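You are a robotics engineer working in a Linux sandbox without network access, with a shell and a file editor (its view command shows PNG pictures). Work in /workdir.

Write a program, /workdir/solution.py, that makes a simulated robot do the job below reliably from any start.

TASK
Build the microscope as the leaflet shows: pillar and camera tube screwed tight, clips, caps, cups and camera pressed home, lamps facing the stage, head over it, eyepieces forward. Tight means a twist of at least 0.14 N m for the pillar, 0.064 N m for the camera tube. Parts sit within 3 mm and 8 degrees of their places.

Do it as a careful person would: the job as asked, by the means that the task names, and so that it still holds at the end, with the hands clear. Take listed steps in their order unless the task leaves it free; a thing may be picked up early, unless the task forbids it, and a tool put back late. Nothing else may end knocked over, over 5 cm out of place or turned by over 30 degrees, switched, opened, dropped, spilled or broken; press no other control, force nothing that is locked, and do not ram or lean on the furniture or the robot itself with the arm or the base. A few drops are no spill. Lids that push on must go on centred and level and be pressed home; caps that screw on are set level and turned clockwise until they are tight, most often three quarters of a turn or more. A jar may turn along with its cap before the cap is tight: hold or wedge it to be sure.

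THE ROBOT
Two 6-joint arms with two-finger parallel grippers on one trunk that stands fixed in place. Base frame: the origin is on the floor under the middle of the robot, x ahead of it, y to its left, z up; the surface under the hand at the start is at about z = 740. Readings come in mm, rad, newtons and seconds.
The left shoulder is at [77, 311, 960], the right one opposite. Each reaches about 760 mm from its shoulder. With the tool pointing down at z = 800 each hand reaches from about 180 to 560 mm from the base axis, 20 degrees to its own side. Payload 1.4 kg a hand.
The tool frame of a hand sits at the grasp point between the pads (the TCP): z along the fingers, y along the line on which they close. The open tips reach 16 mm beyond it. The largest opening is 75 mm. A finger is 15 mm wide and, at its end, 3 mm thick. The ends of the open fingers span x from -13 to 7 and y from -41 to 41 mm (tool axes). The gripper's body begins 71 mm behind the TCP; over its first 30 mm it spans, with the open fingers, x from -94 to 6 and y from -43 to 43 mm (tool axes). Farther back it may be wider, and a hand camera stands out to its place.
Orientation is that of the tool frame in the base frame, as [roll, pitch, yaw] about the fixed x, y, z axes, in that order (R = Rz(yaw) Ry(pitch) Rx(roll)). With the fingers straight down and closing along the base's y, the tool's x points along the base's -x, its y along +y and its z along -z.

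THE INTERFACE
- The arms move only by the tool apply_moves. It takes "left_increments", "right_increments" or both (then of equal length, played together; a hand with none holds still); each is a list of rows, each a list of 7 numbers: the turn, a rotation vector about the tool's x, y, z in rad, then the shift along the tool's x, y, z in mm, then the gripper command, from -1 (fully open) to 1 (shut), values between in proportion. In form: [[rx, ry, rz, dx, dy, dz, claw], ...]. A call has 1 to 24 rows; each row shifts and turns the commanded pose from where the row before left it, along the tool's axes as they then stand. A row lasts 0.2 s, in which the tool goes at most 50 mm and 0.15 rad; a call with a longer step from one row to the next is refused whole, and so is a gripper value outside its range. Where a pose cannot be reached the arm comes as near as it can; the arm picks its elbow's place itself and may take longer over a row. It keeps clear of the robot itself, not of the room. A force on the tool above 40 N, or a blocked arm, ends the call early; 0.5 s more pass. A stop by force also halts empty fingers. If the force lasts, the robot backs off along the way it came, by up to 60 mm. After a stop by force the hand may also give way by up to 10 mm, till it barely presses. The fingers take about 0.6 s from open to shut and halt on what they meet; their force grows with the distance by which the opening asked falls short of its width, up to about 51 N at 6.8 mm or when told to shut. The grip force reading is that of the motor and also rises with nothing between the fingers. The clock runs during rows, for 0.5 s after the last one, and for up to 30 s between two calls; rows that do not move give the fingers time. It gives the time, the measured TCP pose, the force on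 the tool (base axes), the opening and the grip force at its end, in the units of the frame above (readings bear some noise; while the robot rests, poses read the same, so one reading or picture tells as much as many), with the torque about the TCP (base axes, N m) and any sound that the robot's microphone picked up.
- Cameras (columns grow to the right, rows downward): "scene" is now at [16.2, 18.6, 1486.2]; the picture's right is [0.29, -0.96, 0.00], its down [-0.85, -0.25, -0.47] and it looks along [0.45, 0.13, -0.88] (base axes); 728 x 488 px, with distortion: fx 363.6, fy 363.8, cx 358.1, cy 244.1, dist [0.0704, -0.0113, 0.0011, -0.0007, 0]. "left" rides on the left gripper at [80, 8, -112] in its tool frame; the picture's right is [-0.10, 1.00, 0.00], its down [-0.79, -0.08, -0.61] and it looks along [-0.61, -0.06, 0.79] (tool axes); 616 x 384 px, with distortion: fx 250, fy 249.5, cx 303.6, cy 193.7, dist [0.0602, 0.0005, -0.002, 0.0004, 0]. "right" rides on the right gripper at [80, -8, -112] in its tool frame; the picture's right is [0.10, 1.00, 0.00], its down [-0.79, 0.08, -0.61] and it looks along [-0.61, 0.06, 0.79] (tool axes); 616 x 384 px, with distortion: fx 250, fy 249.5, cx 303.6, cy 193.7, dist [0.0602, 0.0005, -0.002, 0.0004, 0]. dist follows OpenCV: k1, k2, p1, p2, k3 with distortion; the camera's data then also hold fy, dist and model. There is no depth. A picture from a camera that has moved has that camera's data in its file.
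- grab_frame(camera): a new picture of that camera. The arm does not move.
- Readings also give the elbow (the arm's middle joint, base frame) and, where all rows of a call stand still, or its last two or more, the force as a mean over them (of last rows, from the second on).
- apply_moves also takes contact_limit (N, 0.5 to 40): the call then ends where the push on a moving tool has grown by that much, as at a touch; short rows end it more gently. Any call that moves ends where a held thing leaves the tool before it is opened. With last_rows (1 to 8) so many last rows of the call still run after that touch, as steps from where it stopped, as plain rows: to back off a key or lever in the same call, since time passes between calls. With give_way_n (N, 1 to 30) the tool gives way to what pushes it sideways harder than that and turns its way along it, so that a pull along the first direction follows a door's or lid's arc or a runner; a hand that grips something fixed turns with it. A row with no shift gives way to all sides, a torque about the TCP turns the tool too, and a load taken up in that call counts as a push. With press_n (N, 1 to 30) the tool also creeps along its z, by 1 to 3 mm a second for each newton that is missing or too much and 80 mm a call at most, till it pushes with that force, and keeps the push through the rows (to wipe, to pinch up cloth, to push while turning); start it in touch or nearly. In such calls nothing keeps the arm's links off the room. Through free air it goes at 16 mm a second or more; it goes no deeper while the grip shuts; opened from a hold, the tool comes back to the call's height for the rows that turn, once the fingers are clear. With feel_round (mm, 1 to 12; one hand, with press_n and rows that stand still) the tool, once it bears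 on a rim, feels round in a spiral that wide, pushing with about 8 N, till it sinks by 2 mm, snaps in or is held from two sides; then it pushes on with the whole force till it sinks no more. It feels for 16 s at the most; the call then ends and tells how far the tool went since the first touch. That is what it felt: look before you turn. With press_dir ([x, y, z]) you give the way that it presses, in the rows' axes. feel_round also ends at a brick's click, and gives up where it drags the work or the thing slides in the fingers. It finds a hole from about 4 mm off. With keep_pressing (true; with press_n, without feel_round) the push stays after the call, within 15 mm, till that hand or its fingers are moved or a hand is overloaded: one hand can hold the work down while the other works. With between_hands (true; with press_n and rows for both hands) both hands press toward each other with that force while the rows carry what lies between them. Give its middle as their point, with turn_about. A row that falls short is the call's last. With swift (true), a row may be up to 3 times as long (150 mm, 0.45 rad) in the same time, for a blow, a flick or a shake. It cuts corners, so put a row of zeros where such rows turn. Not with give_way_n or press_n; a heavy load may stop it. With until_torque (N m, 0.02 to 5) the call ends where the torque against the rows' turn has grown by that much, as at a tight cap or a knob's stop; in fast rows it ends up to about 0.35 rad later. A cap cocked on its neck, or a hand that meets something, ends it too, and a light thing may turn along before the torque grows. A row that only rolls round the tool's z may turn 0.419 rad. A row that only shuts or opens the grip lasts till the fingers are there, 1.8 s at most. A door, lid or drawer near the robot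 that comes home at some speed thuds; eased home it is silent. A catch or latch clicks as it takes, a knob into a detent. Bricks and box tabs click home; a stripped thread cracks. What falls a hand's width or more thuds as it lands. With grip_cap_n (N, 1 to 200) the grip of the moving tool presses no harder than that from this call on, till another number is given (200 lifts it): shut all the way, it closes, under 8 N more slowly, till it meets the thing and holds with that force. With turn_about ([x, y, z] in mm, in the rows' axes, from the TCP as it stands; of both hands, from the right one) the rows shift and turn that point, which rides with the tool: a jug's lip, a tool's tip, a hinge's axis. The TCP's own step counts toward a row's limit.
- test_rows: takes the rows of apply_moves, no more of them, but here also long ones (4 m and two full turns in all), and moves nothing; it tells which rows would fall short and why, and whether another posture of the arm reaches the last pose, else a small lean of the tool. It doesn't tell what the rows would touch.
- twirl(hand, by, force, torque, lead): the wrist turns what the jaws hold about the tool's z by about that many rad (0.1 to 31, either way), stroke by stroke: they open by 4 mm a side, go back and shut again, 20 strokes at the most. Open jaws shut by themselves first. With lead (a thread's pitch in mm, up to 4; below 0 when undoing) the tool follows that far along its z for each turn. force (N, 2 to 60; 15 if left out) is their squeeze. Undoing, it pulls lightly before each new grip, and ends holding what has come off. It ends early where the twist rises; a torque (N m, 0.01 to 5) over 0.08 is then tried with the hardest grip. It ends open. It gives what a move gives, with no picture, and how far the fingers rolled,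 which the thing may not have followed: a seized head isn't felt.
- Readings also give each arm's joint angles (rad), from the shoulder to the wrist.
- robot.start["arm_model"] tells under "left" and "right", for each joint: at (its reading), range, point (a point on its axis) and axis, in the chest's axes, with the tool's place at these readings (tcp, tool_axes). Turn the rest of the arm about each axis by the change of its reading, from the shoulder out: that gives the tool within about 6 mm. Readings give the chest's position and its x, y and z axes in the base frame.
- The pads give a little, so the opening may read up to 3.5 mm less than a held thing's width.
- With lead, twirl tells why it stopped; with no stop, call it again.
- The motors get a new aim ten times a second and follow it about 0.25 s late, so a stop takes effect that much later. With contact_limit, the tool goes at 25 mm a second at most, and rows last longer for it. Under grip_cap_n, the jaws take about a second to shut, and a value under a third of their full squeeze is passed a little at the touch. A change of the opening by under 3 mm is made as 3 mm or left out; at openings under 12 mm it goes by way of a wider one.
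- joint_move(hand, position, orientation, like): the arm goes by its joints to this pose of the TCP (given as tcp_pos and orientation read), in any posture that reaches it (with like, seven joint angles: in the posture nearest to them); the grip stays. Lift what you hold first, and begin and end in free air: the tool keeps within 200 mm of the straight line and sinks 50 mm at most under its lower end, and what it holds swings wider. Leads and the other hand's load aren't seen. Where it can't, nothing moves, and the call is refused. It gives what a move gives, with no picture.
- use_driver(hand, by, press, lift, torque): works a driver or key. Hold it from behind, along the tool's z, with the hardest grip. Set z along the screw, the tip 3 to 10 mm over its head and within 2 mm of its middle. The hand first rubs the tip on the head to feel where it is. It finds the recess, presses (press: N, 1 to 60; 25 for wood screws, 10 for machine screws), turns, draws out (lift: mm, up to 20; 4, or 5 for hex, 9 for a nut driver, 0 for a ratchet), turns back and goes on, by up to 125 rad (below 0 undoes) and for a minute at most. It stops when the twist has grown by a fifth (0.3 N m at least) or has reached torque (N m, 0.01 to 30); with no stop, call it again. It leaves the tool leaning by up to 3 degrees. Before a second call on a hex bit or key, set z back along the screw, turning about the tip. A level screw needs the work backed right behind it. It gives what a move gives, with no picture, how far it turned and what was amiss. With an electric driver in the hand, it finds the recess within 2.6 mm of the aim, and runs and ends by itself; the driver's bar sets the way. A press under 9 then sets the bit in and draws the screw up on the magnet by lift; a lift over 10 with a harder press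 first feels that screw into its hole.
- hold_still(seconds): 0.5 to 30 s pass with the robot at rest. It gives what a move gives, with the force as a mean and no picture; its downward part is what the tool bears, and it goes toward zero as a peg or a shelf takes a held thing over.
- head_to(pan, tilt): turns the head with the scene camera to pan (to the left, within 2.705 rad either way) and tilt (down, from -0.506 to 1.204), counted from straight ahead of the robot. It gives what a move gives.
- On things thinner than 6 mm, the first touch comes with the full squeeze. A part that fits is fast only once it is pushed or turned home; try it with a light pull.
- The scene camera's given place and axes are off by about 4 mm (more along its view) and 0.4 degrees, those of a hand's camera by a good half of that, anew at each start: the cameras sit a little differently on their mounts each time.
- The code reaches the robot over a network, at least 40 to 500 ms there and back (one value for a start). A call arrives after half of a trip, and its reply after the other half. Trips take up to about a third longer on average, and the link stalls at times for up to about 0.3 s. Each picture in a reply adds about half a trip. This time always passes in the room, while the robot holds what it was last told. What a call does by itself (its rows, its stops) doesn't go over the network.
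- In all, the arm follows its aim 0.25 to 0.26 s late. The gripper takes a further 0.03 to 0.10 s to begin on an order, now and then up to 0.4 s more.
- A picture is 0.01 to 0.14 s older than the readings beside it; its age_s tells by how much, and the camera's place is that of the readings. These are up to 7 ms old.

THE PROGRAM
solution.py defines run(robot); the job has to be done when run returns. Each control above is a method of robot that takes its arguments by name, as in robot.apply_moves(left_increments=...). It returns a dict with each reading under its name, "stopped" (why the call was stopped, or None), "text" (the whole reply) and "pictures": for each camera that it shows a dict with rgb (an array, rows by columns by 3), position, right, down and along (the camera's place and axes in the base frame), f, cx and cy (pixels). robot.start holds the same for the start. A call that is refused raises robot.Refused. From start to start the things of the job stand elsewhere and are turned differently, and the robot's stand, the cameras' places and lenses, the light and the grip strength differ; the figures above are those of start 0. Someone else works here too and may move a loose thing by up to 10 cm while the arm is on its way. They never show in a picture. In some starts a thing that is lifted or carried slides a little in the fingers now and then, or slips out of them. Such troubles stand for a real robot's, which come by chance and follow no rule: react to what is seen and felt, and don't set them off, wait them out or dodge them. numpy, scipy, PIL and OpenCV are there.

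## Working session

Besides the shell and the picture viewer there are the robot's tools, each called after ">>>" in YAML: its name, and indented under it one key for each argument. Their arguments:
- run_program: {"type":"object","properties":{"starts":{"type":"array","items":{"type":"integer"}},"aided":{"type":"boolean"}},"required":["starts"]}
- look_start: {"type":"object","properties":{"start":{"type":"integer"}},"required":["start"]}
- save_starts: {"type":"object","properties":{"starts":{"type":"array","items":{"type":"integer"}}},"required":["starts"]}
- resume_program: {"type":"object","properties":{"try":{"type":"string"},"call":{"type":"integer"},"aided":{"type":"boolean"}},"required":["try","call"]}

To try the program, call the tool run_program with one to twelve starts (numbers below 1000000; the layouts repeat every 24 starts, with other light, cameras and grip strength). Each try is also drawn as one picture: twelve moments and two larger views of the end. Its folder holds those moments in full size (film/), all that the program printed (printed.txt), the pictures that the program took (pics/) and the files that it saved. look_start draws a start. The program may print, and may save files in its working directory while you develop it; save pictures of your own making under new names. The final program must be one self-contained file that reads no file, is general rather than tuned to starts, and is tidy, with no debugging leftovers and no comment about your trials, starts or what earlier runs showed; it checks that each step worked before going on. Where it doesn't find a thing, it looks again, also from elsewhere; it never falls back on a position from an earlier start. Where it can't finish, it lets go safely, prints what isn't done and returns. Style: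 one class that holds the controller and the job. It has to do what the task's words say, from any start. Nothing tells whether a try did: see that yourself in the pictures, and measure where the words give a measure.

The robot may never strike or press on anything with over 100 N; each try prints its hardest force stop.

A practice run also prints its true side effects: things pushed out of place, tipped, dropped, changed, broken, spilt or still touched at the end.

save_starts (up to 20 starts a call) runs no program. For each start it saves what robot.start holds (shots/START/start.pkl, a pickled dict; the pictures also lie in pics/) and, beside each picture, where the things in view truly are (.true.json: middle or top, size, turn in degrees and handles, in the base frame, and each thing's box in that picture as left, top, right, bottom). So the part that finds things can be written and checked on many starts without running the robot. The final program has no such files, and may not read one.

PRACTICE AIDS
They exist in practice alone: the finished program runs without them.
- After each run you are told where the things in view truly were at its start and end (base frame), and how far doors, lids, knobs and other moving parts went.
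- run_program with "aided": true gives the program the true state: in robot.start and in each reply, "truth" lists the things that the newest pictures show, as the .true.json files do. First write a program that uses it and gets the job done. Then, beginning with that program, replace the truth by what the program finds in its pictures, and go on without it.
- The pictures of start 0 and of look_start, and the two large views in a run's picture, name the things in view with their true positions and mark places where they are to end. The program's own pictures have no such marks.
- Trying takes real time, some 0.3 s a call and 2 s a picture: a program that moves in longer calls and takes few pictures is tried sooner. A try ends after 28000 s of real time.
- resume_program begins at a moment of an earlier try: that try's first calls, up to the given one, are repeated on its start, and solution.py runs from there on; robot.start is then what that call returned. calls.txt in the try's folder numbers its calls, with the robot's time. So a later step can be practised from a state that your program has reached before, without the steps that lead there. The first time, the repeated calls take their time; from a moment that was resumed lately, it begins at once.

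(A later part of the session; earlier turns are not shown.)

```bash
cd /workdir; cat src/h_space.py
```

```text
# ---------------------------------------------------------------- free room, and the ways through it

FAR = 30.0
OTHER = {"left": "right", "right": "left"}
PARK = np.array([0, -0.7, 1.6, 0.3, 0, 0])
SIGHT = np.linspace([18, 0, -15], [70, 0, -115], 9)
PADDED = RADII + np.concatenate([np.clip((10 - BALLS[:, 2]) * 0.04, 0, 6), np.full(len(RADII) - len(BALLS), 10)])


class Space:
    """What one arm may run into. Postures are true joint angles, and a gap is never counted as more than FAR.

    For plans, the other arm is taken to be parked."""

    def __init__(self, belief, hand, without=(), parked=False):
        self.hand, self.foot, self.mat, self.floor, self.failed = hand, belief.foot(hand), belief.mat, belief.floor, belief.failed
        self.bend = belief.bend(hand, belief.read[hand])
        self.solids = [(thing.shape, belief.pose(thing)) for thing in belief.things
                       if thing not in without and thing.holder != hand]
        self.solids += [(BENCH, frame([0, self.mat[0, 1], TABLE])), (TRUNK, np.eye(4))]
        other = OTHER[hand]
        self.other = apply(belief.foot(other), balls(other, PARK if parked else belief.posture(other), belief.width[other]))

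    def postures(self, tools):
        return backward(self.hand, inverse(self.foot) @ tools)

    def tools(self, postures):
        return self.foot @ forward(self.hand, postures)

    def slack(self, postures):
        return slack(postures - self.bend)

    def gap(self, points, radii, solids=None):
        """The least gap between the surroundings and each row of balls."""
        gaps = np.minimum(points[..., 2] - self.floor, (self.mat[1] + 8 - points[..., :2]).min(-1)) - radii
        shape, gaps, points = gaps.shape, gaps.ravel(), points.reshape(-1, 3)
        radii = np.broadcast_to(radii, shape).ravel()
        low, high = points.min(0) - radii.max() - FAR, points.max(0) + radii.max() + FAR
        for solid, pose in self.solids if solids is None else solids:
            middle, reach = apply(pose, solid.middle), np.abs(pose[:3, :3]) @ (solid.high - solid.middle)
            if (middle + reach > low).all() and (middle - reach < high).all():
                near = np.flatnonzero(points[:, 2] - radii < middle[2] + reach[2] + FAR)
                near = near[(np.abs(points[near] - middle) - reach).max(1) < radii[near] + FAR]
                gaps[near] = np.minimum(gaps[near], solid.distance((points[near] - pose[:3, 3]) @ pose[:3, :3]) - radii[near])
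        near = np.flatnonzero(SIDE[self.hand] * points[:, 1] - radii < (SIDE[self.hand] * self.other[:, 1] + RADII).max() + FAR)
        if len(near):
            big = RADII > 12
            apart = cdist(points[near], self.other[big]) - RADII[big] - 15
            gaps[near] = np.minimum(gaps[near], apart.min(1) - radii[near])
        return np.minimum(gaps.reshape(shape), FAR)

    def clearance(self, postures, width, load=None):
        """The gaps that the fingertips leave, and those of the rest of the arm with its load (a shape and its pose)."""
        gaps = self.gap(apply(self.foot, balls(self.hand, postures, width)), PADDED)
        tips = np.flatnonzero(BALLS[:, 2] > -10)
        rest = np.delete(gaps, tips, -1).min(-1)
        if load is not None:
            rest = np.minimum(rest, self.gap(spread(self.tools(postures) @ load[1], load[0].sparse), 2).min(-1))
        return gaps[..., tips].min(-1), rest

    def passable(self, start, end, width, load, margin, grace=0):
        """Whether the joints may go straight from one posture to another. Near the ends the margin shrinks to the gap
        that there is, which may then stay for a stretch of grace."""
        ends = self.tools(np.linspace(start, end, 6))
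        far = np.linalg.norm(np.diff(ends[:, :3, 3], axis=0), axis=1).sum() + 150 * np.abs(end - start)[3:].max()
        share = np.linspace(0, 1, int(far / 20) + 3)
        gaps = np.minimum(*self.clearance(start + share[:, None] * (end - start), width, load))
        needed = gaps[[0, -1], None] + 0.1 * np.maximum(far * np.array([share, 1 - share]) - grace, 0)
        return (gaps >= np.minimum(margin, needed.min(0) - 1)).all()

    def route(self, start, end, width, load=None):
        """Postures that lead from one posture to another, or None."""
        if self.passable(start, end, width, load, 20):
            return [end]
        random, ends = np.random.default_rng(1), self.tools(np.array([start, end]))
        steps = (unit(random.normal(0, 1, (2, 14, 3)) + Z - ends[:, None, :3, 2]) * random.uniform(30, 150, (2, 14, 1)))
        steps[:, :3], steps[:, 3:5] = np.outer([40, 80, 140], [-0.3, 0, 1]), -ends[:, None, :3, 2] * [[40], [90]]
        near = self.postures(frames(ends[:, None, :3, 3] + steps, ends[:, None, :3, :3])).reshape(-1, 6)
        share = random.uniform(0, 1, (300, 1))
        vias = start + share * (end - start)
        vias += random.uniform(0, 0.8, (300, 1)) * (PARK - vias) * [0.3, 1, 1, 1, 0.5, 0] + random.normal(0, 0.2, (300, 6))
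        vias = np.vstack([near[self.slack(near) > 0.05], vias[self.slack(vias) > 0.1]])
        nodes = np.vstack([start, end, vias[np.minimum(*self.clearance(vias, width, load)) > 12][:90]])
        lengths = cdist(nodes * [3, 3, 2, 1, 1, 0.5], nodes * [3, 3, 2, 1, 1, 0.5]) + 0.3
        for margin, grace in ((20, 0), (9, 0), (9, 35)):
            graph, checked = lengths.copy(), set()
            for _ in range(250):
                cost, before = dijkstra(graph, indices=1, return_predecessors=True)
                if not np.isfinite(cost[0]):
                    break
                path = [0]
                while path[-1] != 1:
                    path.append(before[path[-1]])
                for a, b in zip(path, path[1:]):
                    if (a, b) not in checked and not self.passable(nodes[a], nodes[b], width, load, margin, grace):
                        graph[a, b] = graph[b, a] = np.inf
                        break
                    checked.add((a, b))
                else:
                    return list(nodes[path[1:]])
        return None

    def access(self, grips, tools, out, spare, exact=True, graze=0.3):
        """What it costs to take or leave a part at each row of tool poses, one for each of its grips, when the part
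        leaves along out, the fingers open by spare and the margins round the gripper may be cut into by graze."""
        costs, open_ = np.full(tools.shape[:2], np.inf), tools[..., 2, 2] < 0.2
        tools, which = tools[open_], np.nonzero(open_)[1]
        stages = np.stack([tools, tools @ frame(-35 * Z), frames(tools[:, :3, 3] + out, tools[:, :3, :3])], 1)
        postures = self.postures(stages)
        room = self.slack(postures).min(1)
        cost = np.where(room > 0.045 - 0.02 * graze, grips.costs[which] + 0.12 / np.maximum(room, 0.01), np.inf)
        cost += 3 * np.maximum(1.15 - postures[:, 0, 2], 0)
        for failed in self.failed:
            cost += 3 * np.maximum(1 - np.linalg.norm((tools - failed) * [1, 1, 1, 0.02], axis=(1, 2)), 0)
        good = np.flatnonzero(np.isfinite(cost))
        if len(good):
            low = (spread(tools[good], BALLS[:, :3])[..., 2] - PADDED[:len(BALLS)]).min(1)
            cost[good[low < TABLE - graze]] = np.inf
        for stage in range(3 if exact else 0):
            good = np.flatnonzero(np.isfinite(cost))
            if len(good):
                tips, rest = self.clearance(postures[good, stage], np.minimum(grips.widths + spare, 75)[which[good]])
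                squeeze = 1.5 / (np.maximum(rest, -0.8) + 1.5) + 1 / (np.maximum(tips, -0.5) + 1.5)
                cost[good] += np.where((tips > -graze) & (rest > 0.5 - 2 * graze), squeeze * (1 if stage == 0 else 0.4), np.inf)
        good = np.flatnonzero(np.isfinite(cost) & exact)
        if len(good):
            cost[good] += np.clip(-self.gap(spread(tools[good], SIGHT), 8, self.solids[:-2]).min(1) / 6, 0, 1.5)
        costs[open_] = cost
        return costs


class Stop:
    """A pose that a part may be taken from or left at, with its twins and what each grip of each hand costs there.

    With skews, the fingers may come at the part turned by so much about the vertical; it swings in as they shut."""

    def __init__(self, kind, poses, out, cost=0.0, seated=False, skews=(0,)):
        self.grips, self.out, self.cost, self.seated, self.exact = Grips.of(kind), out, cost, seated, False
        self.poses, self.skews = np.repeat(poses, len(skews), 0), np.tile(skews, len(poses))
        self.spares = np.minimum(self.grips.spares, 7 if seated else 14) + 30 * max(skews)

    def tools(self, twins=slice(None)):
        tools, turns = self.poses[twins, None] @ self.grips.tools, spin(2, self.skews[twins])[..., None, :, :]
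        points = spread(self.poses[twins], self.grips.points)
        return frames(points - (turns @ points[..., None])[..., 0], turns) @ tools if self.skews.any() else tools

    def rate(self, spaces, exact, graze=0.3):
        costs = np.hstack([space.access(self.grips, self.tools(), self.out, self.spares, exact, graze) for space in spaces])
        costs += 6 * np.abs(self.skews)[:, None] + np.where(np.tile(self.grips.weak, len(spaces)) & self.seated, np.inf, 0)
        self.exact, self.twin, self.costs = exact, costs.argmin(0), costs.min(0) + (0 if exact else 0.9)


class Leg:
    """One hand takes a part at one stop and leaves it at the next. The tool's pose as it comes (take), once the part
    has lined up (grip) and the pinched point count from the part, whose pose is this one at first and goal at last."""

    def __init__(self, hand, grip, pose, start, twin, end, end_twin):
        grips, own = start.grips, inverse(pose) @ start.poses[twin]
        self.hand, self.start, self.end, self.width, self.spare = hand, start, end, grips.widths[grip], start.spares[grip]
        self.take, self.grip = inverse(pose) @ start.tools([twin])[0, grip], own @ grips.tools[grip]
        self.point, self.goal = apply(own, grips.points[grip]), end.poses[end_twin] @ inverse(own)


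def free_spots(belief, part, clear):
    """Places on the mat with the most room round them, spread over what the arms reach and away from points to keep clear."""
    low, high = belief.mat
    grid = np.mgrid[max(low[0] + 45, 240):600:20, low[1] + 60:high[1] - 60:20].reshape(2, -1).T
    room = np.full(len(grid), 140.0)
    for thing in belief.things:
        if thing is not part:
            room = np.minimum(room, cdist(grid, apply(belief.pose(thing), thing.shape.cloud[::3])[:, :2]).min(1))
    for point in clear:
        room[np.linalg.norm(grid - point[:2], axis=1) < 150] = 0
    room -= np.hypot(*(part.shape.high - part.shape.middle)[:2]) if part.kind not in ("lamp", "clip") else part.shape.radius
    room = np.minimum(room, np.minimum(high[1] - grid[:, 1], 200) - 70)
    spots = []
    for wish in ((380, 0), (300, 0), (460, 0), (380, 130), (380, -130), (400, 300), (400, -300), (300, 200), (300, -200)):
        merit = np.where(room > 10, np.minimum(room, 70) - 0.3 * np.linalg.norm(grid - wish, axis=1), -np.inf)
        for spot in spots:
            merit[np.linalg.norm(grid - spot, axis=1) < 45] = -np.inf
        if np.isfinite(merit.max()):
            spots.append(grid[merit.argmax()])
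    return spots


def table_stops(belief, part, clear=()):
    """The ways to lay a part on free places of the mat: as is usual for it, or as it lies now."""
    ups, now = RESTS[part.kind], resting(part.kind, belief.pose(part)[2, :3])[2, :3]
    if all(abs(now[2] - up[2]) > 0.3 if part.kind in ROUND else angle(now, resting(part.kind, up)[2, :3]) > 0.5 for up in ups):
        ups = ups + [now]
    return [Stop(part.kind, twins(part.kind, resting(part.kind, up, spot, yaw)), 25 * Z, 2.0)
            for spot in free_spots(belief, part, clear) for up in ups
            for yaw in np.arange(1 if part.kind in ROUND and up is Z else 12) * 4 * STEP]


def last_resorts(belief, part):
    """Ways to leave a held part just over the mat that suit the grip as it is; the lower it then lies the better."""
    stops, spots = [], free_spots(belief, part, ())
    for tilt in np.arange(-3, 3) * 12 * DEG:
        tool = frame(axes=spin(1, math.pi + tilt))
        pose = tool @ part.pose
        pose = shifted(pose, -apply(pose, part.shape.centre) * [1, 1, 0])
        low = min(apply(pose, part.shape.cloud)[:, 2].min(), (apply(tool, BALLS[:, :3])[:, 2] - PADDED[:len(BALLS)]).min())
        poses = [frames([*spot, TABLE - low], spin(2, np.arange(12) * 4 * STEP)) @ pose for spot in spots]
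        stops += [Stop(part.kind, there, 25 * Z, 0.5 * (apply(pose, part.shape.centre)[2] - low)) for there in poses]
    return stops


def seat_stops(belief, part, seat):
    """The seat as a stop; a part that swivels there may also be put in turned, at a cost."""
    pose = belief.pose(seat.parent) @ seat.pose @ frame(seat.drop * Z)
    out = pose[:3, 2] * (seat.entry + 12)
    if seat.kind not in SWIVELS:
        return [Stop(seat.kind, about_z(pose, np.arange(24) * 2 * STEP) if seat.kind in ROUND else twins(seat.kind, pose), out, 0, True)]
    stops, space = [], Space(belief, "left", [part, seat.parent], True)
    for yaw in np.arange(-11, 13) * 2 * STEP:
        sweep = about_z(pose, np.linspace(0, yaw, int(abs(yaw) / STEP) + 1))
        above = SHAPES[seat.kind].sparse[SHAPES[seat.kind].sparse[:, 2] > 1]
        gaps = space.gap(spread(sweep, above), 0).min(1)
        if gaps.min() >= min(gaps[0] - 0.3, 3):
            stops.append(Stop(seat.kind, sweep[-1:], out, 1.5 + abs(yaw) if yaw else 0, True))
    return stops


def plan(belief, part, goals, hands=tuple(SIDE)):
    """The cheapest way of a part to one of these stops, over the table where need be. Gives its cost and its legs."""
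    kind, count = part.kind, len(Grips.of(part.kind).tools)
    spaces, pose = [Space(belief, hand, [part], True) for hand in hands], belief.pose(part)
    stops, best = [None] + goals, (np.inf, [])
    for stop in stops[1:]:
        stop.rate(spaces, False)
    for by_table, skewed in ((False, False), (True, False), (True, True)):
        if skewed or not by_table:
            skews = np.arange(-4, 5) * 10 * DEG if skewed and not (kind in ROUND and abs(pose[2, 2]) > 0.7) else (0,)
            stops[0] = Stop(kind, twins(kind, pose), Z * (45 if kind == "head" else 25), skews=skews)
            stops[0].rate([Space(belief, hand, (), True) for hand in hands] if skewed else spaces, True, 1.2)
        else:
            for stop in table_stops(belief, part):
                stop.rate(spaces, False)
                stops.append(stop)
        while True:
            costs, fees = np.array([stop.costs for stop in stops]), np.array([stop.cost for stop in stops])
            final = np.array([stop in goals for stop in stops])
            total, trails = np.where(np.arange(len(stops)) == 0, 0, np.inf), [[] for _ in stops]
            for _ in range(4 if by_table else 1):
                holding = np.where(final, np.inf, total)[:, None] + costs
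                reached = holding.min(0) + costs + fees[:, None]
                trails = [trails[holding[:, grip].argmin()] + [(holding[:, grip].argmin(), grip, i)]
                          if reached[i, grip] < total[i] else trails[i] for i, grip in enumerate(reached.argmin(1))]
                total = np.minimum(total, reached.min(1))
            end = np.where(final, total, np.inf).argmin()
            unsure = [stops[i] for _, _, i in trails[end] if not stops[i].exact]
            if not unsure:
                break
            unsure[-1].rate(spaces, True)
        if final[end] and np.isfinite(total[end]):
            best = total[end], [Leg(hands[grip // count], grip % count, stops[a].poses[0] if a else pose, stops[a], stops[a].twin[grip],
                                    stops[b], stops[b].twin[grip]) for a, grip, b in trails[end]]
        if best[0] < (12 if by_table else 6):
            break
    return best


def neighbours(belief, part):
    """The loose parts within a gripper's width of a part, nearest first; those within a finger's; those in its way up."""
    gaps, upon, pose = {}, [], belief.pose(part)
    for thing in belief.of(*HANDLES):
        if thing is not part and thing.holder is None and not thing.lost:
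            cloud = apply(thing.pose, thing.shape.cloud)
            gaps[thing] = part.shape.distance(apply(inverse(pose), cloud)).min()
            if gaps[thing] < 20 and any(part.shape.distance(apply(inverse(pose), cloud - h * Z)).min() < min(gaps[thing], 0) - 1
                                        for h in range(2, 22, 2)):
                upon.append(thing)
    return *(sorted((thing for thing in gaps if gaps[thing] < most), key=gaps.get) for most in (100, 18)), upon


def best_goal(belief, part, stops):
    """The cost, the stop and the pose at which a held part is best left, with the grip as it truly is."""
    space, tool = Space(belief, part.holder), inverse(part.pose)
    grip = SimpleNamespace(costs=np.zeros(1), widths=np.array([belief.width[part.holder] + 1]))
    best = (np.inf, None, None)
    for stop in stops:
        poses = stop.poses
        if part.kind in ROUND and len(poses) == 2:
            poses = about_z(poses[0], np.arange(48) * STEP)
            poses = poses[np.abs((poses @ tool)[:, 2, 1]) < 0.3]
        if len(poses):
            costs = space.access(grip, (poses @ tool)[:, None], stop.out, 7, graze=1.8)[:, 0] + stop.cost
            if costs.min() < best[0]:
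                best = costs.min(), stop, poses[costs.argmin()]
    return best


def swung(belief, part, turns):
    """The move in the room of a seated part that turns by one angle about its own axis and by another with its bearer."""
    move = np.eye(4)
    for thing, turn in zip((part, part.holder), turns):
        move = turned(move, turn * belief.pose(thing)[:3, 2], belief.pose(thing)[:3, 3])
    return move


def best_stroke(belief, part, turns):
    """The grip that best turns a seated part and its bearer by these angles, or by as much of them as one stroke can.

    Gives a leg and the share of the angles that the stroke does; or None."""
    pose, grips, count = belief.pose(part), Grips.of(part.kind), max(math.ceil(np.abs(turns * [1, 2]).max() / STEP - 1e-6), 1)
    if part.kind in ROUND:
        starts = about_z(pose, np.arange(48) * math.copysign(STEP, turns[0]))
        cases, rows = [(starts, [part])], (np.arange(48)[:, None] + np.arange(count + 1)) % 48
    else:
        starts, rows, riders = pose[None], np.arange(count + 1)[None], [part]
        for _ in range(2):
            riders += [thing for thing in belief.things if thing.holder in riders]
        own, whole = (np.array([swung(belief, part, share * turns * way) @ pose for share in np.linspace(0, 1, count + 1)])
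                      for way in ([1, 0], [1, 1]))
        cases = [(starts, [part]), (own, riders)] + [(whole, riders + [part.holder])] * bool(turns[1])
    stop, lean = Stop(part.kind, starts, np.zeros(3)), 1 + grips.tools[:, 2, 2]
    for spare in (14, 8):
        stop.spares, best = np.minimum(grips.spares, spare), (np.inf,)
        for hand in SIDE:
            costs = functools.reduce(np.maximum, (Space(belief, hand, without, True).access(
                grips, poses[:, None] @ grips.tools, np.zeros(3), stop.spares) for poses, without in cases))
            costs = np.maximum.accumulate(costs[rows], 1)[:, 1:] + 2 * lean + 2.5 * count / np.arange(1, count + 1)[:, None]
            best = min(best, (costs.min(), hand, *np.unravel_index(costs.argmin(), costs.shape)))
        if len(best) > 1:
            _, hand, twin, length, grip = best
            return Leg(hand, grip, pose, stop, twin, stop, twin), (length + 1) / count
    return None


def best_stamp(belief, part, hands=tuple(SIDE)):
    """The hand and the tool's pose, in a seated part's frame, that bring both fingertips to bear on its top; or None."""
    height, width = TOPS[part.kind]
    tilts = np.repeat(np.arange(-8, 6) * STEP, 24)
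    axes = spin(2, np.tile(np.arange(24) * 2 * STEP, 14)) @ spin(1, math.pi + tilts)
    corners = np.column_stack([np.clip(2.2 - 80 * tilts, -7, 7.5), 0 * tilts, 16.2 + 0 * tilts])
    tools = frames(height * Z - (axes @ corners[..., None])[..., 0], axes)
    stamps = SimpleNamespace(widths=np.full(len(tools), width), costs=2 * tilts ** 2)
    pose = belief.pose(part)
    spots = frames([(0, 0, 0), *(45 * way + 4 * Z for way in (X, Y, -X, -Y) if part.kind == "plate")], np.eye(3))
    costs = np.array([Space(belief, hand, [part], True).access(stamps, pose @ spots[:, None] @ tools, 12 * pose[:3, 2], 0).max(0)
                      for hand in hands])
    which, best = np.unravel_index(costs.argmin(), costs.shape)
    return (hands[which], tools[best]) if np.isfinite(costs.min()) else None
```

```bash
cd /workdir; cat dev/t64.py dev/t65.py
```

```text
"blade ridge scan vs truth"
from show import *
import re
POST=Shape(rod((0,0,0),(0,0,14.2),5.8,METAL))
def blade(picture, camera, scene, pose, yaws):
    g=np.mgrid[-45:45.1:0.5,-45:45.1:0.5].transpose(1,2,0)
    inside=apply(inverse(camera)@pose,np.dstack([g,np.full(g.shape[:2],3.2)]).reshape(-1,3)).reshape(*g.shape[:2],3)
    pixels=picture.project(inside); grey=picture.sample(pixels).mean(-1)
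    rays=unit(inside[::3,::3].reshape(-1,3)); depth,material,owner=cast(scene,camera,rays)
    z=apply(inverse(pose)@camera,rays*depth[:,None])[:,2]; n=len(inside[::3])
    return grey.astype(np.float16),(z.reshape(n,n).astype(np.float16),material.reshape(n,n).astype(np.int8),picture.contains(pixels[::3,::3],2))
out=[]
for run in sorted(glob.glob('/workdir/runs/03[56]_start*'))[int(sys.argv[1])::2]:
    T=pickle.load(open(run+'/truth.pkl','rb')); ns=set()
    for l in open(run+'/log.txt'):
        m=re.match(r'(\d+) (confirm clip|bearing clip)',l)
        if m and os.path.exists(f'{run}/seen/{m[1]}.pkl'): ns.add(int(m[1]))
    for n in sorted(ns):
        name,p,B=seen(run,n); C=B.camera(name,p)[0]
        for t in B.things:
            if t.kind!='clip' or not t.seat: continue
            P=B.pose(t); s=P[:3,3]-C[:3,3]
            cs=[x for x in T.get(n,[]) if x['name'].endswith('clip')]; bs=[x for x in T.get(n,[]) if x['name'].endswith('base')]
            if not cs or not bs or np.linalg.norm(s)>330 or angle(s,-Z)>64*DEG: continue
            b=B.of('base')[0]; e=apply(b.pose,b.shape.middle)-bs[0]['centre']
            x=min(cs,key=lambda x:np.linalg.norm(apply(P,6*Z)-e-x['centre']+spin(2,x['yaw']*DEG)@[0,-16,0]))
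            if np.linalg.norm((P[:3,3]-e-x['centre']+spin(2,x['yaw']*DEG)@[0,-16,0])[:2])>12: continue
            true=(x['yaw']-bs[0]['yaw']+180)%360-180
            H=b.pose@frame(t.pose[:3,3]); yaws=np.arange(-90,90)*2*DEG; t0=time.time()
            sc=B.scene(); sc[B.things.index(t)]=(POST,P)
            f,c=blade(p,C,sc,H,yaws)
            out.append((run[-11:],n,true,f,c,angle(s,-Z)/DEG,np.linalg.norm(s),time.time()-t0))
pickle.dump(out,open('/workdir/tmp/t64_%s.pkl'%sys.argv[1],'wb'))
import pickle,numpy as np,cv2,sys
from scipy.ndimage import map_coordinates as mc, uniform_filter1d as uf, maximum_filter as mx, minimum_filter as mn
O=sum((pickle.load(open('/workdir/tmp/t64_%d.pkl'%i,'rb')) for i in (0,1)),[])
Y=np.arange(-90,90)*2; r=np.radians(Y)[:,None,None]
xs=np.arange(-6.5,6.6,0.5)[None,None]; ys=-np.arange(8,37.5,1.0)[None,:,None]
U=(np.cos(r)*xs-np.sin(r)*ys+45)*2; V=(np.sin(r)*xs+np.cos(r)*ys+45)*2
T0,T1,W,PEN=map(float,sys.argv[1:5]); R=[]; bad=[]
for run,n,true,grey,(z,mat,ins),a,d,t in O:
    z=z.astype(float); plain=(mx(np.abs(z),2)<3)&(mx(mat,3)==mn(mat,3))&ins
    G=mc(grey.astype(float),[U,V],order=1,mode='nearest'); P=mc(plain.astype(float),[U/3,V/3],order=1,mode='nearest')>0.5
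    D=(G[...,3:]-G[...,:-3])/(0.1*(G[...,3:]+G[...,:-3])/2+6)   # x=-5.75..5.75
    D=np.abs(uf(D,5,axis=1)); 
    E=[np.clip((D[...,k].max(-1)-T0)/T1,0,1) for k in(slice(3,7),slice(-7,-3))]; Q=[P[...,5:8].all(-1),P[...,-8:-5].all(-1)]
    e=np.array(E); q=np.array(Q); both=q.all(0)
    M=((e-PEN)*q).sum((0,2))*(1-W)/2+W*((e.min(0)-PEN)*both).sum(1)
    b=M.argmax(); dy=(Y-Y[b]+180)%360-180; far=np.abs(dy)>20; near=np.abs(dy)<=8
    w=np.maximum(M-0.6*M[b],0)*near; y=Y[b]+(w*dy).sum()/max(w.sum(),1e-6)
    err=(y-true+180)%360-180
    R.append((err,M[b],M[far].max(),a,d))
    if abs(err)>5 and M[b]>5 and len(sys.argv)>5: print(run,n,'true',true,'err %.0f best %.1f second %.1f view %.0f %.0f'%R[-1],'at true %.1f'%(M[int((true+180)/2)%180])); bad.append((grey,plain))
R=np.array(R); print(sys.argv[1:5],len(R),end=' ')
for lo,hi in((-9,2),(2,4),(4,6),(6,8),(8,11),(11,30)):
    k=(R[:,1]>lo)&(R[:,1]<=hi); print('>%d: %d/%d/%d'%(lo,(np.abs(R[k,0])<4).sum(),(np.abs(R[k,0])<10).sum(),k.sum()),end='  ')
print()
if bad:
    ims=[np.dstack([g,g,g*np.where(cv2.resize(p.astype(np.uint8),g.shape,interpolation=0),1,0.6)]).astype(np.uint8) for g,p in bad[:28]]; ims+=[ims[0]*0]*(-len(ims)%7)
    cv2.imwrite('/workdir/tmp/m.png',np.vstack([np.hstack(ims[i:i+7]) for i in range(0,len(ims),7)]))
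```

```bash
cd /workdir; cat src/e_kinematics.py; cat dev/harness.py
```

```text
# ---------------------------------------------------------------- the arms' build

SIDE = {"left": 1, "right": -1}
UPPER_ARM, FOREARM, WRIST, REACH = 264.0, np.array([-60.0, 0, 245.0]), 74.0, np.array([44.0, 0, 166.3])
JOINT_LOW = np.array([-2.5, -1.53, 0.28, -1.535, -1.535, -2.059])
JOINT_HIGH = np.array([2.5, 2.05, 3.05, 1.535, 1.535, 2.059])
MASSES = np.array([1.2, 0.9, 0.45, 0.4, 0.75])


def spin(axis, angles):
    """Rotation matrices about coordinate axis 0, 1 or 2, for any array of angles."""
    angles = np.asarray(angles, float)
    m = np.zeros(angles.shape + (3, 3))
    i, j = (axis + 1) % 3, (axis + 2) % 3
    m[..., axis, axis] = 1
    m[..., i, i] = m[..., j, j] = np.cos(angles)
    m[..., j, i] = np.sin(angles)
    m[..., i, j] = -m[..., j, i]
    return m


def frames(places, axes):
    poses = np.zeros(np.broadcast_shapes(np.shape(places)[:-1], np.shape(axes)[:-2]) + (4, 4))
    poses[..., :3, :3], poses[..., :3, 3], poses[..., 3, 3] = axes, places, 1
    return poses


def spread(poses, points):
    """Points given in a frame, placed at each of an array of poses."""
    return points @ np.swapaxes(poses[..., :3, :3], -1, -2) + poses[..., None, :3, 3]


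def shoulder(hand):
    return np.array([60.0, 300.0 * SIDE[hand], 960.0])


def skeleton(hand, joints):
    """The tool's pose, and a point on each joint's axis with that axis; for any array of postures."""
    a = np.asarray(joints, float)
    foot = spin(2, a[..., 0])
    upper, fore, wrist = (foot @ spin(1, a[..., 1:n].sum(-1)) for n in (2, 3, 4))
    tool = wrist @ spin(0, a[..., 4]) @ spin(2, a[..., 5])
    steps = [shoulder(hand) + 0 * foot[..., 0], 20 * foot[..., 0], UPPER_ARM * upper[..., 2], fore @ FOREARM,
             WRIST * wrist[..., 2], 0 * foot[..., 0]]
    points = np.cumsum(np.stack(steps, -2), -2)
    axes = np.stack([foot[..., 2], foot[..., 1], foot[..., 1], foot[..., 1], wrist[..., 0], tool[..., 2]], -2)
    return frames(points[..., 5, :] + tool @ REACH, tool), points, axes


def forward(hand, joints):
    return skeleton(hand, joints)[0]


def backward(hand, poses):
    """The elbow-up posture for any array of tool poses; out of reach, the elbow's angle leaves its range."""
    axes = poses[..., :3, :3]
    w = poses[..., :3, 3] - axes @ REACH - shoulder(hand)
    yaw = np.arctan2(w[..., 1], w[..., 0])
    r = spin(2, -yaw) @ axes
    pitch = (np.arctan2(r[..., 0, 2], r[..., 2, 2]) + math.pi / 2) % (2 * math.pi) - math.pi / 2
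    out, up = np.hypot(w[..., 0], w[..., 1]) - 20 - WRIST * np.sin(pitch), w[..., 2] - WRIST * np.cos(pitch)
    fore = np.linalg.norm(FOREARM)
    cosine = (out ** 2 + up ** 2 - UPPER_ARM ** 2 - fore ** 2) / (2 * UPPER_ARM * fore)
    bend = np.arccos(np.clip(cosine, -1, 1))
    lift = np.arctan2(out, up) - np.arctan2(fore * np.sin(bend), UPPER_ARM + fore * np.cos(bend))
    elbow = bend - math.atan2(FOREARM[0], FOREARM[2])
    return np.stack([yaw, lift, elbow - 3 * np.maximum(cosine - 1, 0), pitch - lift - elbow,
                     -np.arcsin(np.clip(r[..., 1, 2], -1, 1)), np.arctan2(r[..., 1, 0], r[..., 1, 1])], -1)


def slack(joints):
    """How far a posture is from the nearest joint limit or from a stretched elbow."""
    room = np.minimum(joints - JOINT_LOW, JOINT_HIGH - joints)
    room[..., 2] = np.minimum(room[..., 2], (joints[..., 2] - 0.33) / 2.5)
    return room.min(-1)


def jacobian(hand, joints, point=None):
    """The step of the tool, taken at a point, for a turn of each joint."""
    tool, points, axes = skeleton(hand, joints)
    return np.vstack([cross(axes, (tool[:3, 3] if point is None else point) - points).T, axes.T])


def burden(hand, joints, load=0.0, at=(0, 0, 0)):
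    """The torque in N m that the arm's own weight and a load in kg, at a point of the tool's frame, put on each joint."""
    tool, points, axes = skeleton(hand, joints)
    middles = np.vstack([(points[1:4] + points[2:5]) / 2, points[5], apply(tool, [(-30, 0, -90), at])])
    weights = -9.81e-3 * np.append(MASSES, load)[:, None] * Z
    return np.array([axes[j] @ cross(middles - points[j], weights)[max(j - 1, 0):].sum(0) for j in range(6)])


def tool_pose(reply, hand):
    return frame(reply[hand + "_tcp_pos"], Rotation.from_euler("xyz", reply[hand + "_orientation"]).as_matrix())


def joint_angles(reply, hand):
    yaw, lift, _, elbow, pitch, swivel, roll = reply[hand + "_joint angles"]
    return np.array([yaw, lift, elbow, pitch, swivel - math.pi / 2, roll]) * np.where([1, 0, 0, 0, 1, 1], -SIDE[hand], 1)


def gripper_balls():
    """Balls that fill a gripper: x, y, z in the tool's frame, radius, and the share of the opening that adds to y."""
    balls, sections = [], np.array(FINGER_SECTIONS[::-1]).T
    for z in (14.7, 11, 6.5, 1, -6, -15, -26, -40, -57):
        back, inner, outer = (np.interp(z, sections[0], values) for values in sections[1:])
        r = (outer - inner) / 2
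        for x in np.linspace(back + r, 7.5 - r, int((7.5 - back - 2 * r) / (2 * r + 1.5)) + 2):
            balls += [(x, way * (inner + r), z, r, way / 2) for way in (1, -1)]
    balls += [(x, way * 1.5, 15.6, 0.6, way / 2) for x in (-6.4, 6.9) for way in (1, -1)]
    balls += [(x, way * 23, z, 5, way / 2) for x in (-89, 3) for z in (-52, -63) for way in (1, -1)]
    balls += [(x, y, -86, 17, 0) for x in (-79, -56, -32, -9) for y in (-28, 0, 28)]
    balls += [(x, y, -72, 6, 0) for x in (-89, 1) for y in (-39, -13, 13, 39)]
    balls += [(-44, 0, -125, 38, 0), (-44, 0, -166, 44, 0), (5, 0, -122, 16, 0), (32, 0, -124, 14, 0), (58, 0, -124, 14, 0),
              (84, 0, -124, 22, 0)]
    return np.array(balls)


BALLS = gripper_balls()
LINK_BALLS = [(1, 0.6, 42), (1, 1.0, 48), (2, 0.25, 46), (2, 0.5, 40), (2, 0.75, 38), (2, 1.0, 44), (3, 0.5, 42)]
RADII = np.concatenate([BALLS[:, 3], [r for _, _, r in LINK_BALLS], [42]])


def balls(hand, joints, width):
    """The middles of the balls that fill the gripper and the arm, for any array of postures."""
    tool, points, axes = skeleton(hand, joints)
    inside = BALLS[:, :3] + np.asarray(width, float)[..., None, None] * BALLS[:, 4:] * Y
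    links = [points[..., j, :] * (1 - f) + points[..., j + 1, :] * f for j, f, _ in LINK_BALLS]
    motor = points[..., 4, :] - 42 * axes[..., 4, :]
    return np.concatenate([spread(tool, inside), np.stack(links + [motor], -2)], -2)


import sys,os,glob,json,pickle,time,importlib.util,traceback
os.environ['OMP_NUM_THREADS']=os.environ['OPENBLAS_NUM_THREADS']='1'
import numpy as np, cv2
cv2.setNumThreads(1)
def load():
    src=''.join(open(f).read() for f in sorted(glob.glob('/workdir/src/[a-z]_*.py')))
    open('prog.py','w').write(src); spec=importlib.util.spec_from_file_location('prog',os.path.abspath('prog.py')); m=importlib.util.module_from_spec(spec); sys.modules['prog']=m; spec.loader.exec_module(m); return m
sys.path.insert(0,'/workdir/dev'); P=load(); np.set_printoptions(precision=1,suppress=True,linewidth=220)
class Tap:
    def __init__(s,robot): s.r=robot; s.n=0; s.start=robot.start; s.Refused=robot.Refused; s.sounds=[]; s.truth=None
    def __getattr__(s,k):
        f=getattr(s.r,k)
        def g(**kw):
            s.n+=1; r=f(**kw)
            for l in r['text'].split('\n'):
                if any(w in l.lower() for w in('sound','click','thud','crack','hear')): s.sounds.append(l); LOG.write('   SOUND %d %s %s\n'%(s.n,l,r.get('heard')))
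            if r.get('truth'): s.truth=r['truth']
            if 'reach' in r['text']: LOG.write('   REACH %d %s\n'%(s.n,[l for l in r['text'].split('\n') if 'reach' in l]))
            if r.get('stopped'): LOG.write('   STOP %d %s\n'%(s.n,r['stopped']))
            return r
        return g
LOG=open('log.txt','w',buffering=1); JL=open('joints.txt','w',buffering=1); os.makedirs('seen',exist_ok=True)
def fmt(w):
    if isinstance(w,np.ndarray) and w.shape==(6,): return '[%.1f %.1f %.1f|%.1f %.1f %.1f]'%(*w[:3],*np.degrees(w[3:]))
    if isinstance(w,(float,np.floating)): return '%.2f'%w
    if isinstance(w,(list,tuple)): return '('+' '.join(map(fmt,w))+')'
    return str(w)
SH={id(v):k for k,v in P.SHAPES.items()}
def dump(obj,f):
    p=pickle.Pickler(open(f,'wb')); p.persistent_id=lambda o:SH.get(id(o)) if isinstance(o,P.Shape) else None; p.dump(obj)
def undump(f):
    u=pickle.Unpickler(open(f,'rb')); u.persistent_load=lambda k:P.SHAPES[k]; return u.load()
class Dev(P.Builder):
    def note(s,*w): LOG.write('%d '%s.robot.n+' '.join(map(fmt,w))+s.err+'\n'); s.err=''
    err=''
    def spy(s,hand):
        if not AIDED: return ''
        if not s.robot.truth: s.robot.grab_frame(camera=hand)
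        return [(x['name'][-6:],x['centre'][2],x['yaw']) for x in s.things() if x['name'] in('pillar','camera tube','microscope head','focus arm') and x['centre'][2]>840]
    def spy_on(s,part):
        if s.robot.truth: s.against(part)
        return ''
    def things(s): T=s.robot.truth or []; return T['things'] if isinstance(T,dict) else T
    def look(s,name,*a,**k):
        s.robot.truth=None; n=s.robot.n+1
        try: return super().look(name,*a,**k)
        finally:
            p=s.view.picture
            if a and s.robot.truth: s.against(a[-1] if a[-1].holder is not None or a[0].holder is None else a[0])
            dump((s.view.name,p.rgb,p.lens,p.distortion,p.read,s.belief),'seen/%d.pkl'%n)
            if AIDED: TRUTH[n]=s.things()
    def miss(s,t,T):
        B=s.belief; m=P.apply(B.pose(t),t.shape.middle); c=[x for x in T if NAMES.get(x['name'])==t.kind]
        if not c: return None
        x=min(c,key=lambda x:np.linalg.norm(m-x['centre'])); return m-x['centre'],x
    def against(s,t):
        B=s.belief; T=s.things(); e,b=s.miss(t,T),s.miss(t.seat.parent if t.seat else B.things[1],T)
        if e: s.err=' ~%s t%.0f/%s y%s z%s'%((e[0]-(b[0] if b else 0)).round(1),P.angle(B.pose(t)[:3,2],P.Z)/P.DEG,e[1]['tilt'],e[1]['yaw'],e[1]['centre'][2])
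    def search(s,everywhere):
        s.note('SEARCH',everywhere,[t.kind for t in s.belief.things if t.lost]); n=s.robot.n; lost=[t for t in s.belief.things if t.lost]; super().search(everywhere); P.TRACE.clear()
        T=[x for k,v in TRUTH.items() if k>n for x in v]; b=s.miss(s.belief.things[1],T); out=[]
        for t in lost:
            e=None if t.lost else s.miss(t,T)
            if t.lost or (e and np.linalg.norm(e[0]-(b[0] if b else 0))>7): out.append(t.kind+(' LOST' if t.lost else str(e[0].round())))
        import resource; s.note('SEARCHED',out,'MB',resource.getrusage(0).ru_maxrss//1024); s.save('search')
    def play(s,hand,aims,**k):
        try: super().play(hand,aims,**k)
        finally:
            r=s.belief.read[hand]; JL.write('%d %s lag %s fr %s tcp %s w %.1f f %s\n'%(s.robot.n,hand[0],((P.backward(hand,s.aim[hand])-r-s.lead(hand,r))*1e3).round(),(s.friction(hand,r)*1e3).round(),s.belief.pose(hand)[:3,3],s.belief.width[hand],np.array(s.reply[hand+'_wrist_force'])))
        if time.time()>T0+s.limit*60 or os.path.getsize('/workdir/tmp/crashes')>=s.crashes: raise SystemExit
    limit=999; crashes=7
    def save(s,tag):
        dump((s.robot.n,{k:v for k,v in s.__dict__.items() if k not in('robot','view','reply','setbacks')}),'state_%d.pkl'%s.robot.n); pickle.dump(TRUTH,open('truth.pkl','wb'))
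        s.note('== SAVED',tag,'clock %.0f cpu %.0f real %.0f'%(s.reply['clock'],time.process_time(),time.time()-T0))
    def restore(s,f):
        s.robot.n,d=undump(f); s.__dict__.update(d); s.drift={h:20 for h in P.SIDE}; s.take(s.robot.start)
    def achieve(s,seat):
        if seat.kind in s.skip and seat.part is None: return None
        n=s.robot.n
        try: why=super().achieve(seat)
        except Exception:
            LOG.write('CRASH '+traceback.format_exc()); why='crash'; open('/workdir/tmp/crashes','a').write('x')
            seat.flaw='crash'
            try: s.recover()
            except Exception: LOG.write('CRASH '+traceback.format_exc())
        if s.robot.n>n or why: s.note('== FAILED' if why else '== DONE',seat.kind,why or ''); s.save(seat.kind)
        return why
    def build(s):
        s.survey()
        for step in s.steps:
            for i,seat in enumerate(step):
                bearers=[t for t in s.belief.of(seat.on) if t.seat or seat.on=='base']
                if not bearers: continue
                seat.parent=bearers[i%len(bearers)]; s.achieve(seat)
                if seat.part is None and seat.kind in('pillar','sleeve','arm','head'): return
            if step[0].kind=='tube': s.achieve(seat.parent.seat)
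        s.square_up()
    skip=()
TRUTH={}; T0=time.time(); AIDED=False
NAMES={'microscope base':'base','blue filter':'filter','stage plate':'plate','spot lamp':'lamp','spacer sleeve':'sleeve','focus arm':'arm','microscope head':'head','eyepiece':'eyepiece','stage clip':'clip','pillar':'pillar','pillar cap':'cap','camera tube':'tube','microscope camera':'camera','eye cup':'cup'}
```

```bash
cd /workdir; cat dev/f.sh; dev/f.sh 036 8 1570 1640 | cut -c1-260; awk '$1>=1590 && $1<=1596' runs/036_start8/joints.txt | cut -c1-400
```

```text
#!/bin/bash
# f.sh RUN START A B : log excerpt
awk -v a=$3 -v b=$4 '{n=($1=="SOUND"||$1=="STOP"||$1=="REACH")?$2:$1} n>=a && n<=b' /workdir/runs/$1_start$2/log.txt | cut -c1-${W:-170} | sed 's/heard: //; s/  */ /g'
1571 push 6.00 [-0.3 1.7 1.2] [ 0.4 -1.3 9.2]
1572 push 9.00 [-0.4 1.7 0.4] [-6.7 2.1 8.9]
 SOUND 1573 snap snap
1573 push 12.00 [ 0.7 0.6 -0.9] [-7.4 3.1 9.8]
1574 push 4 [1.8 0.4 1.2] [ 2.3 -0.2 2.1]
1577 confirm cap None [0. 0. 0.] tilt 0.00 yaw 0.00 ~[ 0.3 0.6 -0.1] t0/0 y-24.0 z849.0
1579 confirm cap None [ 0. -0. 0.] tilt 0.00 yaw 0.00 ~[ 0.3 0.6 -0.1] t0/0 y-24.0 z849.0
1582 confirm cap 0.86 [0.1 0.4 0.2] tilt 0.43 yaw 0.00 ~[ 0.3 0.6 -0.1] t0/0 y-24.0 z849.0
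1582 == DONE cap 
1582 == SAVED cap clock 2811 cpu 271 real 3156
1582 plan head 5.74 ((right 75.59))
1587 review scene (0.71)
1588 review right (0.59) ~[ 1.6 -1.8 -0.4] t0/0 y94.0 z802.0
1590 review right (0.48) ~[ 1.6 -1.8 -0.4] t0/0 y94.0 z802.0
1593 grasp head [1.5 -0.4 0.3|-0.1 -0.1 -0.1] 55.80 56.00
 STOP 1594 stopped in row 9 (right hand): the held thing left the tool; the commanded pose is now the measured one
1594 TROUBLE the right arm stopped: stopped in row 9 (right hand): the held thing left the tool; the commanded pose is now the measured one
1597 SEARCH False (head)
1609 find head 1.15 1.43 True True
1609 SEARCHED () MB 657
1609 == SAVED search clock 2872 cpu 277 real 3225
1609 plan head 7.45 ((right 75.63))
1613 review scene (0.72)
1614 review right (0.59) ~[ 1.3 -1.9 -0.4] t0/0 y95.0 z802.0
1616 review right (0.48) ~[ 1.2 -1.8 -0.4] t0/0 y95.0 z802.0
1619 grasp head [1.4 -0.4 1.0|-0.3 -0.1 -0.2] 55.80 56.00
 STOP 1620 stopped in row 12 (right hand): the arm was blocked; the commanded pose is now the measured one
1620 TROUBLE the right arm stopped: stopped in row 12 (right hand): the arm was blocked; the commanded pose is now the measured one
 STOP 1621 stopped in row 9 (right hand): the arm was blocked; the commanded pose is now the measured one
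1621 TROUBLE in recovery the right arm stopped: stopped in row 9 (right hand): the arm was blocked; the commanded pose is now the measured one
 STOP 1622 stopped in row 9 (right hand): the arm was blocked; the commanded pose is now the measured one
1622 TROUBLE in recovery the right arm stopped: stopped in row 9 (right hand): the arm was blocked; the commanded pose is now the measured one
 STOP 1623 stopped in row 9 (right hand): the arm was blocked; the commanded pose is now the measured one
1623 TROUBLE in recovery the right arm stopped: stopped in row 9 (right hand): the arm was blocked; the commanded pose is now the measured one
 STOP 1624 stopped in row 9 (right hand): the arm was blocked; the commanded pose is now the measured one
1624 TROUBLE in recovery the right arm stopped: stopped in row 9 (right hand): the arm was blocked; the commanded pose is now the measured one
1624 plan head 4.24 ((right 90.66))
 SOUND 1627 thud thud
1628 review scene (0.32)
1629 review right (0.07) ~[-42.1 0.5 190.9] t4/61 y73.0 z772.0
1631 review right (0.07) ~[-40.3 0.9 278.2] t31/61 y73.0 z772.0
1631 STRAINED (-1.00 72.00 55.00 92.00 -1.00 3.00)
1632 TROUBLE something is in the way at the head
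1636 review scene (0.03)
1637 review right (0.12) ~[-346. -38.7 87.7] t6/61 y73.0 z772.0
1637 held 0.12 69.70
1591 r lag [  5.  19. -12.  11.   4.   1.] fr [ 4. 19. 10. 11.  6.  7.] tcp [ 792.1 -233.   825.6] w 69.7 f [-9.8 -0.4  2.5]
1592 r lag [  2.  20. -15.  11.   7.   0.] fr [ 4. 19. 11. 11.  6.  7.] tcp [ 797.3 -232.3  821.9] w 69.7 f [-7.  -0.8  1.9]
1593 r lag [ 2. 14. -1. -0.  5.  0.] fr [ 4. 19. 11. 11.  6.  7.] tcp [ 798.  -232.4  821.5] w 55.8 f [-3.1 -0.6  2.2]
1594 r lag [ 1. 75. 45. 99.  1. -1.] fr [ 4. 24. 15. 19.  6.  7.] tcp [ 811.7 -231.   947.1] w 0.0 f [-0.7 -0.6 -0.3]
```

```bash
cd /workdir; awk '$1>=1617 && $1<=1628' runs/036_start8/joints.txt | cut -c1-400; ls runs/036_start8 | head -30; sed -n '1618,1626p' runs/036_start8/calls.txt | cut -c1-300; grep -n "def load" -A22 src/f_belief.py | head -80; grep -n "head" src/c_parts.py
```

```text
1617 r lag [ 2. 17. -7.  4. -7. -3.] fr [ 4. 18. 10. 11.  6.  7.] tcp [ 777.5 -235.7  826.9] w 70.4 f [-5.8 -0.8  2.9]
1618 r lag [  2.  16. -10.   9.  -8.  -2.] fr [ 4. 18. 10. 11.  6.  7.] tcp [ 782.9 -234.1  823.1] w 70.4 f [-6.6 -0.2  1.8]
1619 r lag [ 0. 16. -5.  2. -6. -1.] fr [ 4. 18. 10. 11.  6.  7.] tcp [ 783.3 -234.3  823.8] w 55.8 f [-4.1 -1.3  1.9]
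1620 r lag [-0. 68. 43. 86.  0. -2.] fr [ 4. 24. 14. 18.  6.  7.] tcp [ 761.  -235.5  823.7] w 55.4 f [ 0.3 -0.2 -2.1]
1621 r lag [-1. 66. 42. 80.  0. -2.] fr [ 4. 23. 14. 17.  6.  7.] tcp [ 744.1 -236.9  838.6] w 55.8 f [ 0.7  0.6 -7.2]
1622 r lag [ 1. 65. 43. 76.  1. -2.] fr [ 4. 23. 14. 17.  6.  7.] tcp [ 730.4 -238.4  868.7] w 55.8 f [ 0.6 -0.3 -5.6]
1623 r lag [ 0. 63. 42. 76.  0. -2.] fr [ 4. 22. 14. 17.  6.  7.] tcp [ 716.9 -239.4  899.7] w 55.8 f [-0.3 -0.7 -5.9]
1624 r lag [-0. 62. 39. 74.  2. -3.] fr [ 4. 22. 14. 16.  6.  7.] tcp [ 699.  -240.5  918.1] w 55.8 f [ 0.3  0.4 -5.1]
1626 r lag [ -1.  -9.  18. -60.  -0.   2.] fr [ 4. 20. 14. 18.  6.  7.] tcp [ 666.9 -243.4  923.3] w 55.8 f [ 6.2  0.9 -6.4]
1627 r lag [-1. 36. 30. 87. -1.  2.] fr [ 4. 20. 14. 19.  6.  7.] tcp [ 684.4 -241.7  982.9] w 69.7 f [ 0.5 -0.7 -1.6]
__pycache__
calls.txt
film
film.png
joints.txt
log.txt
pics
printed.txt
prog.py
seen
solution.py
state_1018.pkl
state_103.pkl
state_1078.pkl
state_1190.pkl
state_121.pkl
state_1371.pkl
state_1414.pkl
state_148.pkl
state_1501.pkl
state_1538.pkl
state_1582.pkl
state_1609.pkl
state_1692.pkl
state_1816.pkl
state_1954.pkl
state_2018.pkl
state_2065.pkl
state_2109.pkl
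state_2151.pkl
1618 2890.2 s apply_moves
1619 2891.6 s apply_moves
1620 2895.3 s apply_moves
1621 2898.2 s apply_moves
1622 2901.2 s apply_moves
1623 2904.1 s apply_moves
1624 2907.0 s apply_moves
1625 2908.1 s joint_move
1626 2911.3 s apply_moves
94:    def load(self, hand):
95-        """The weight that a hand carries and where it acts, in the tool's frame."""
96-        part = self.held(hand)
97-        return (WEIGHTS.get(part.kind, 0), apply(part.pose, part.shape.centre)) if part else ()
98-
99-    def bend(self, hand, read):
100-        """What has to be added to an arm's readings to get its true joint angles."""
101-        offset, flex, lash, play = (self.errors[self.span(hand, part)] for part in (OFFSET, FLEX, LASH, PLAY))
102-        return offset + flex * self.torques(hand, read) + lash * self.way[hand] + play
103-
104-    def posture(self, hand):
105-        return self.read[hand] + self.bend(hand, self.read[hand])
106-
107-    def foot(self, hand):
108-        """Takes an arm's nominal frame to the room's."""
109-        return nudged(frame(shoulder(hand)), self.errors[self.span(hand, FOOT)]) @ frame(-shoulder(hand))
110-
111-    def locate(self, owner):
112-        """The pose of a hand's tool or of a thing, and its step for a step of each of the filter's unknowns."""
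113-        slopes = np.zeros((6, len(self.covariance)))
114-        if owner is None:
115-            return np.eye(4), slopes
116-        if isinstance(owner, str):
53:    "head": Shape(
78:WEIGHTS = {"head": 0.78, "arm": 0.4, "pillar": 0.27, "sleeve": 0.06, "tube": 0.07, "camera": 0.07, "eyepiece": 0.06, "lamp": 0.03}
```

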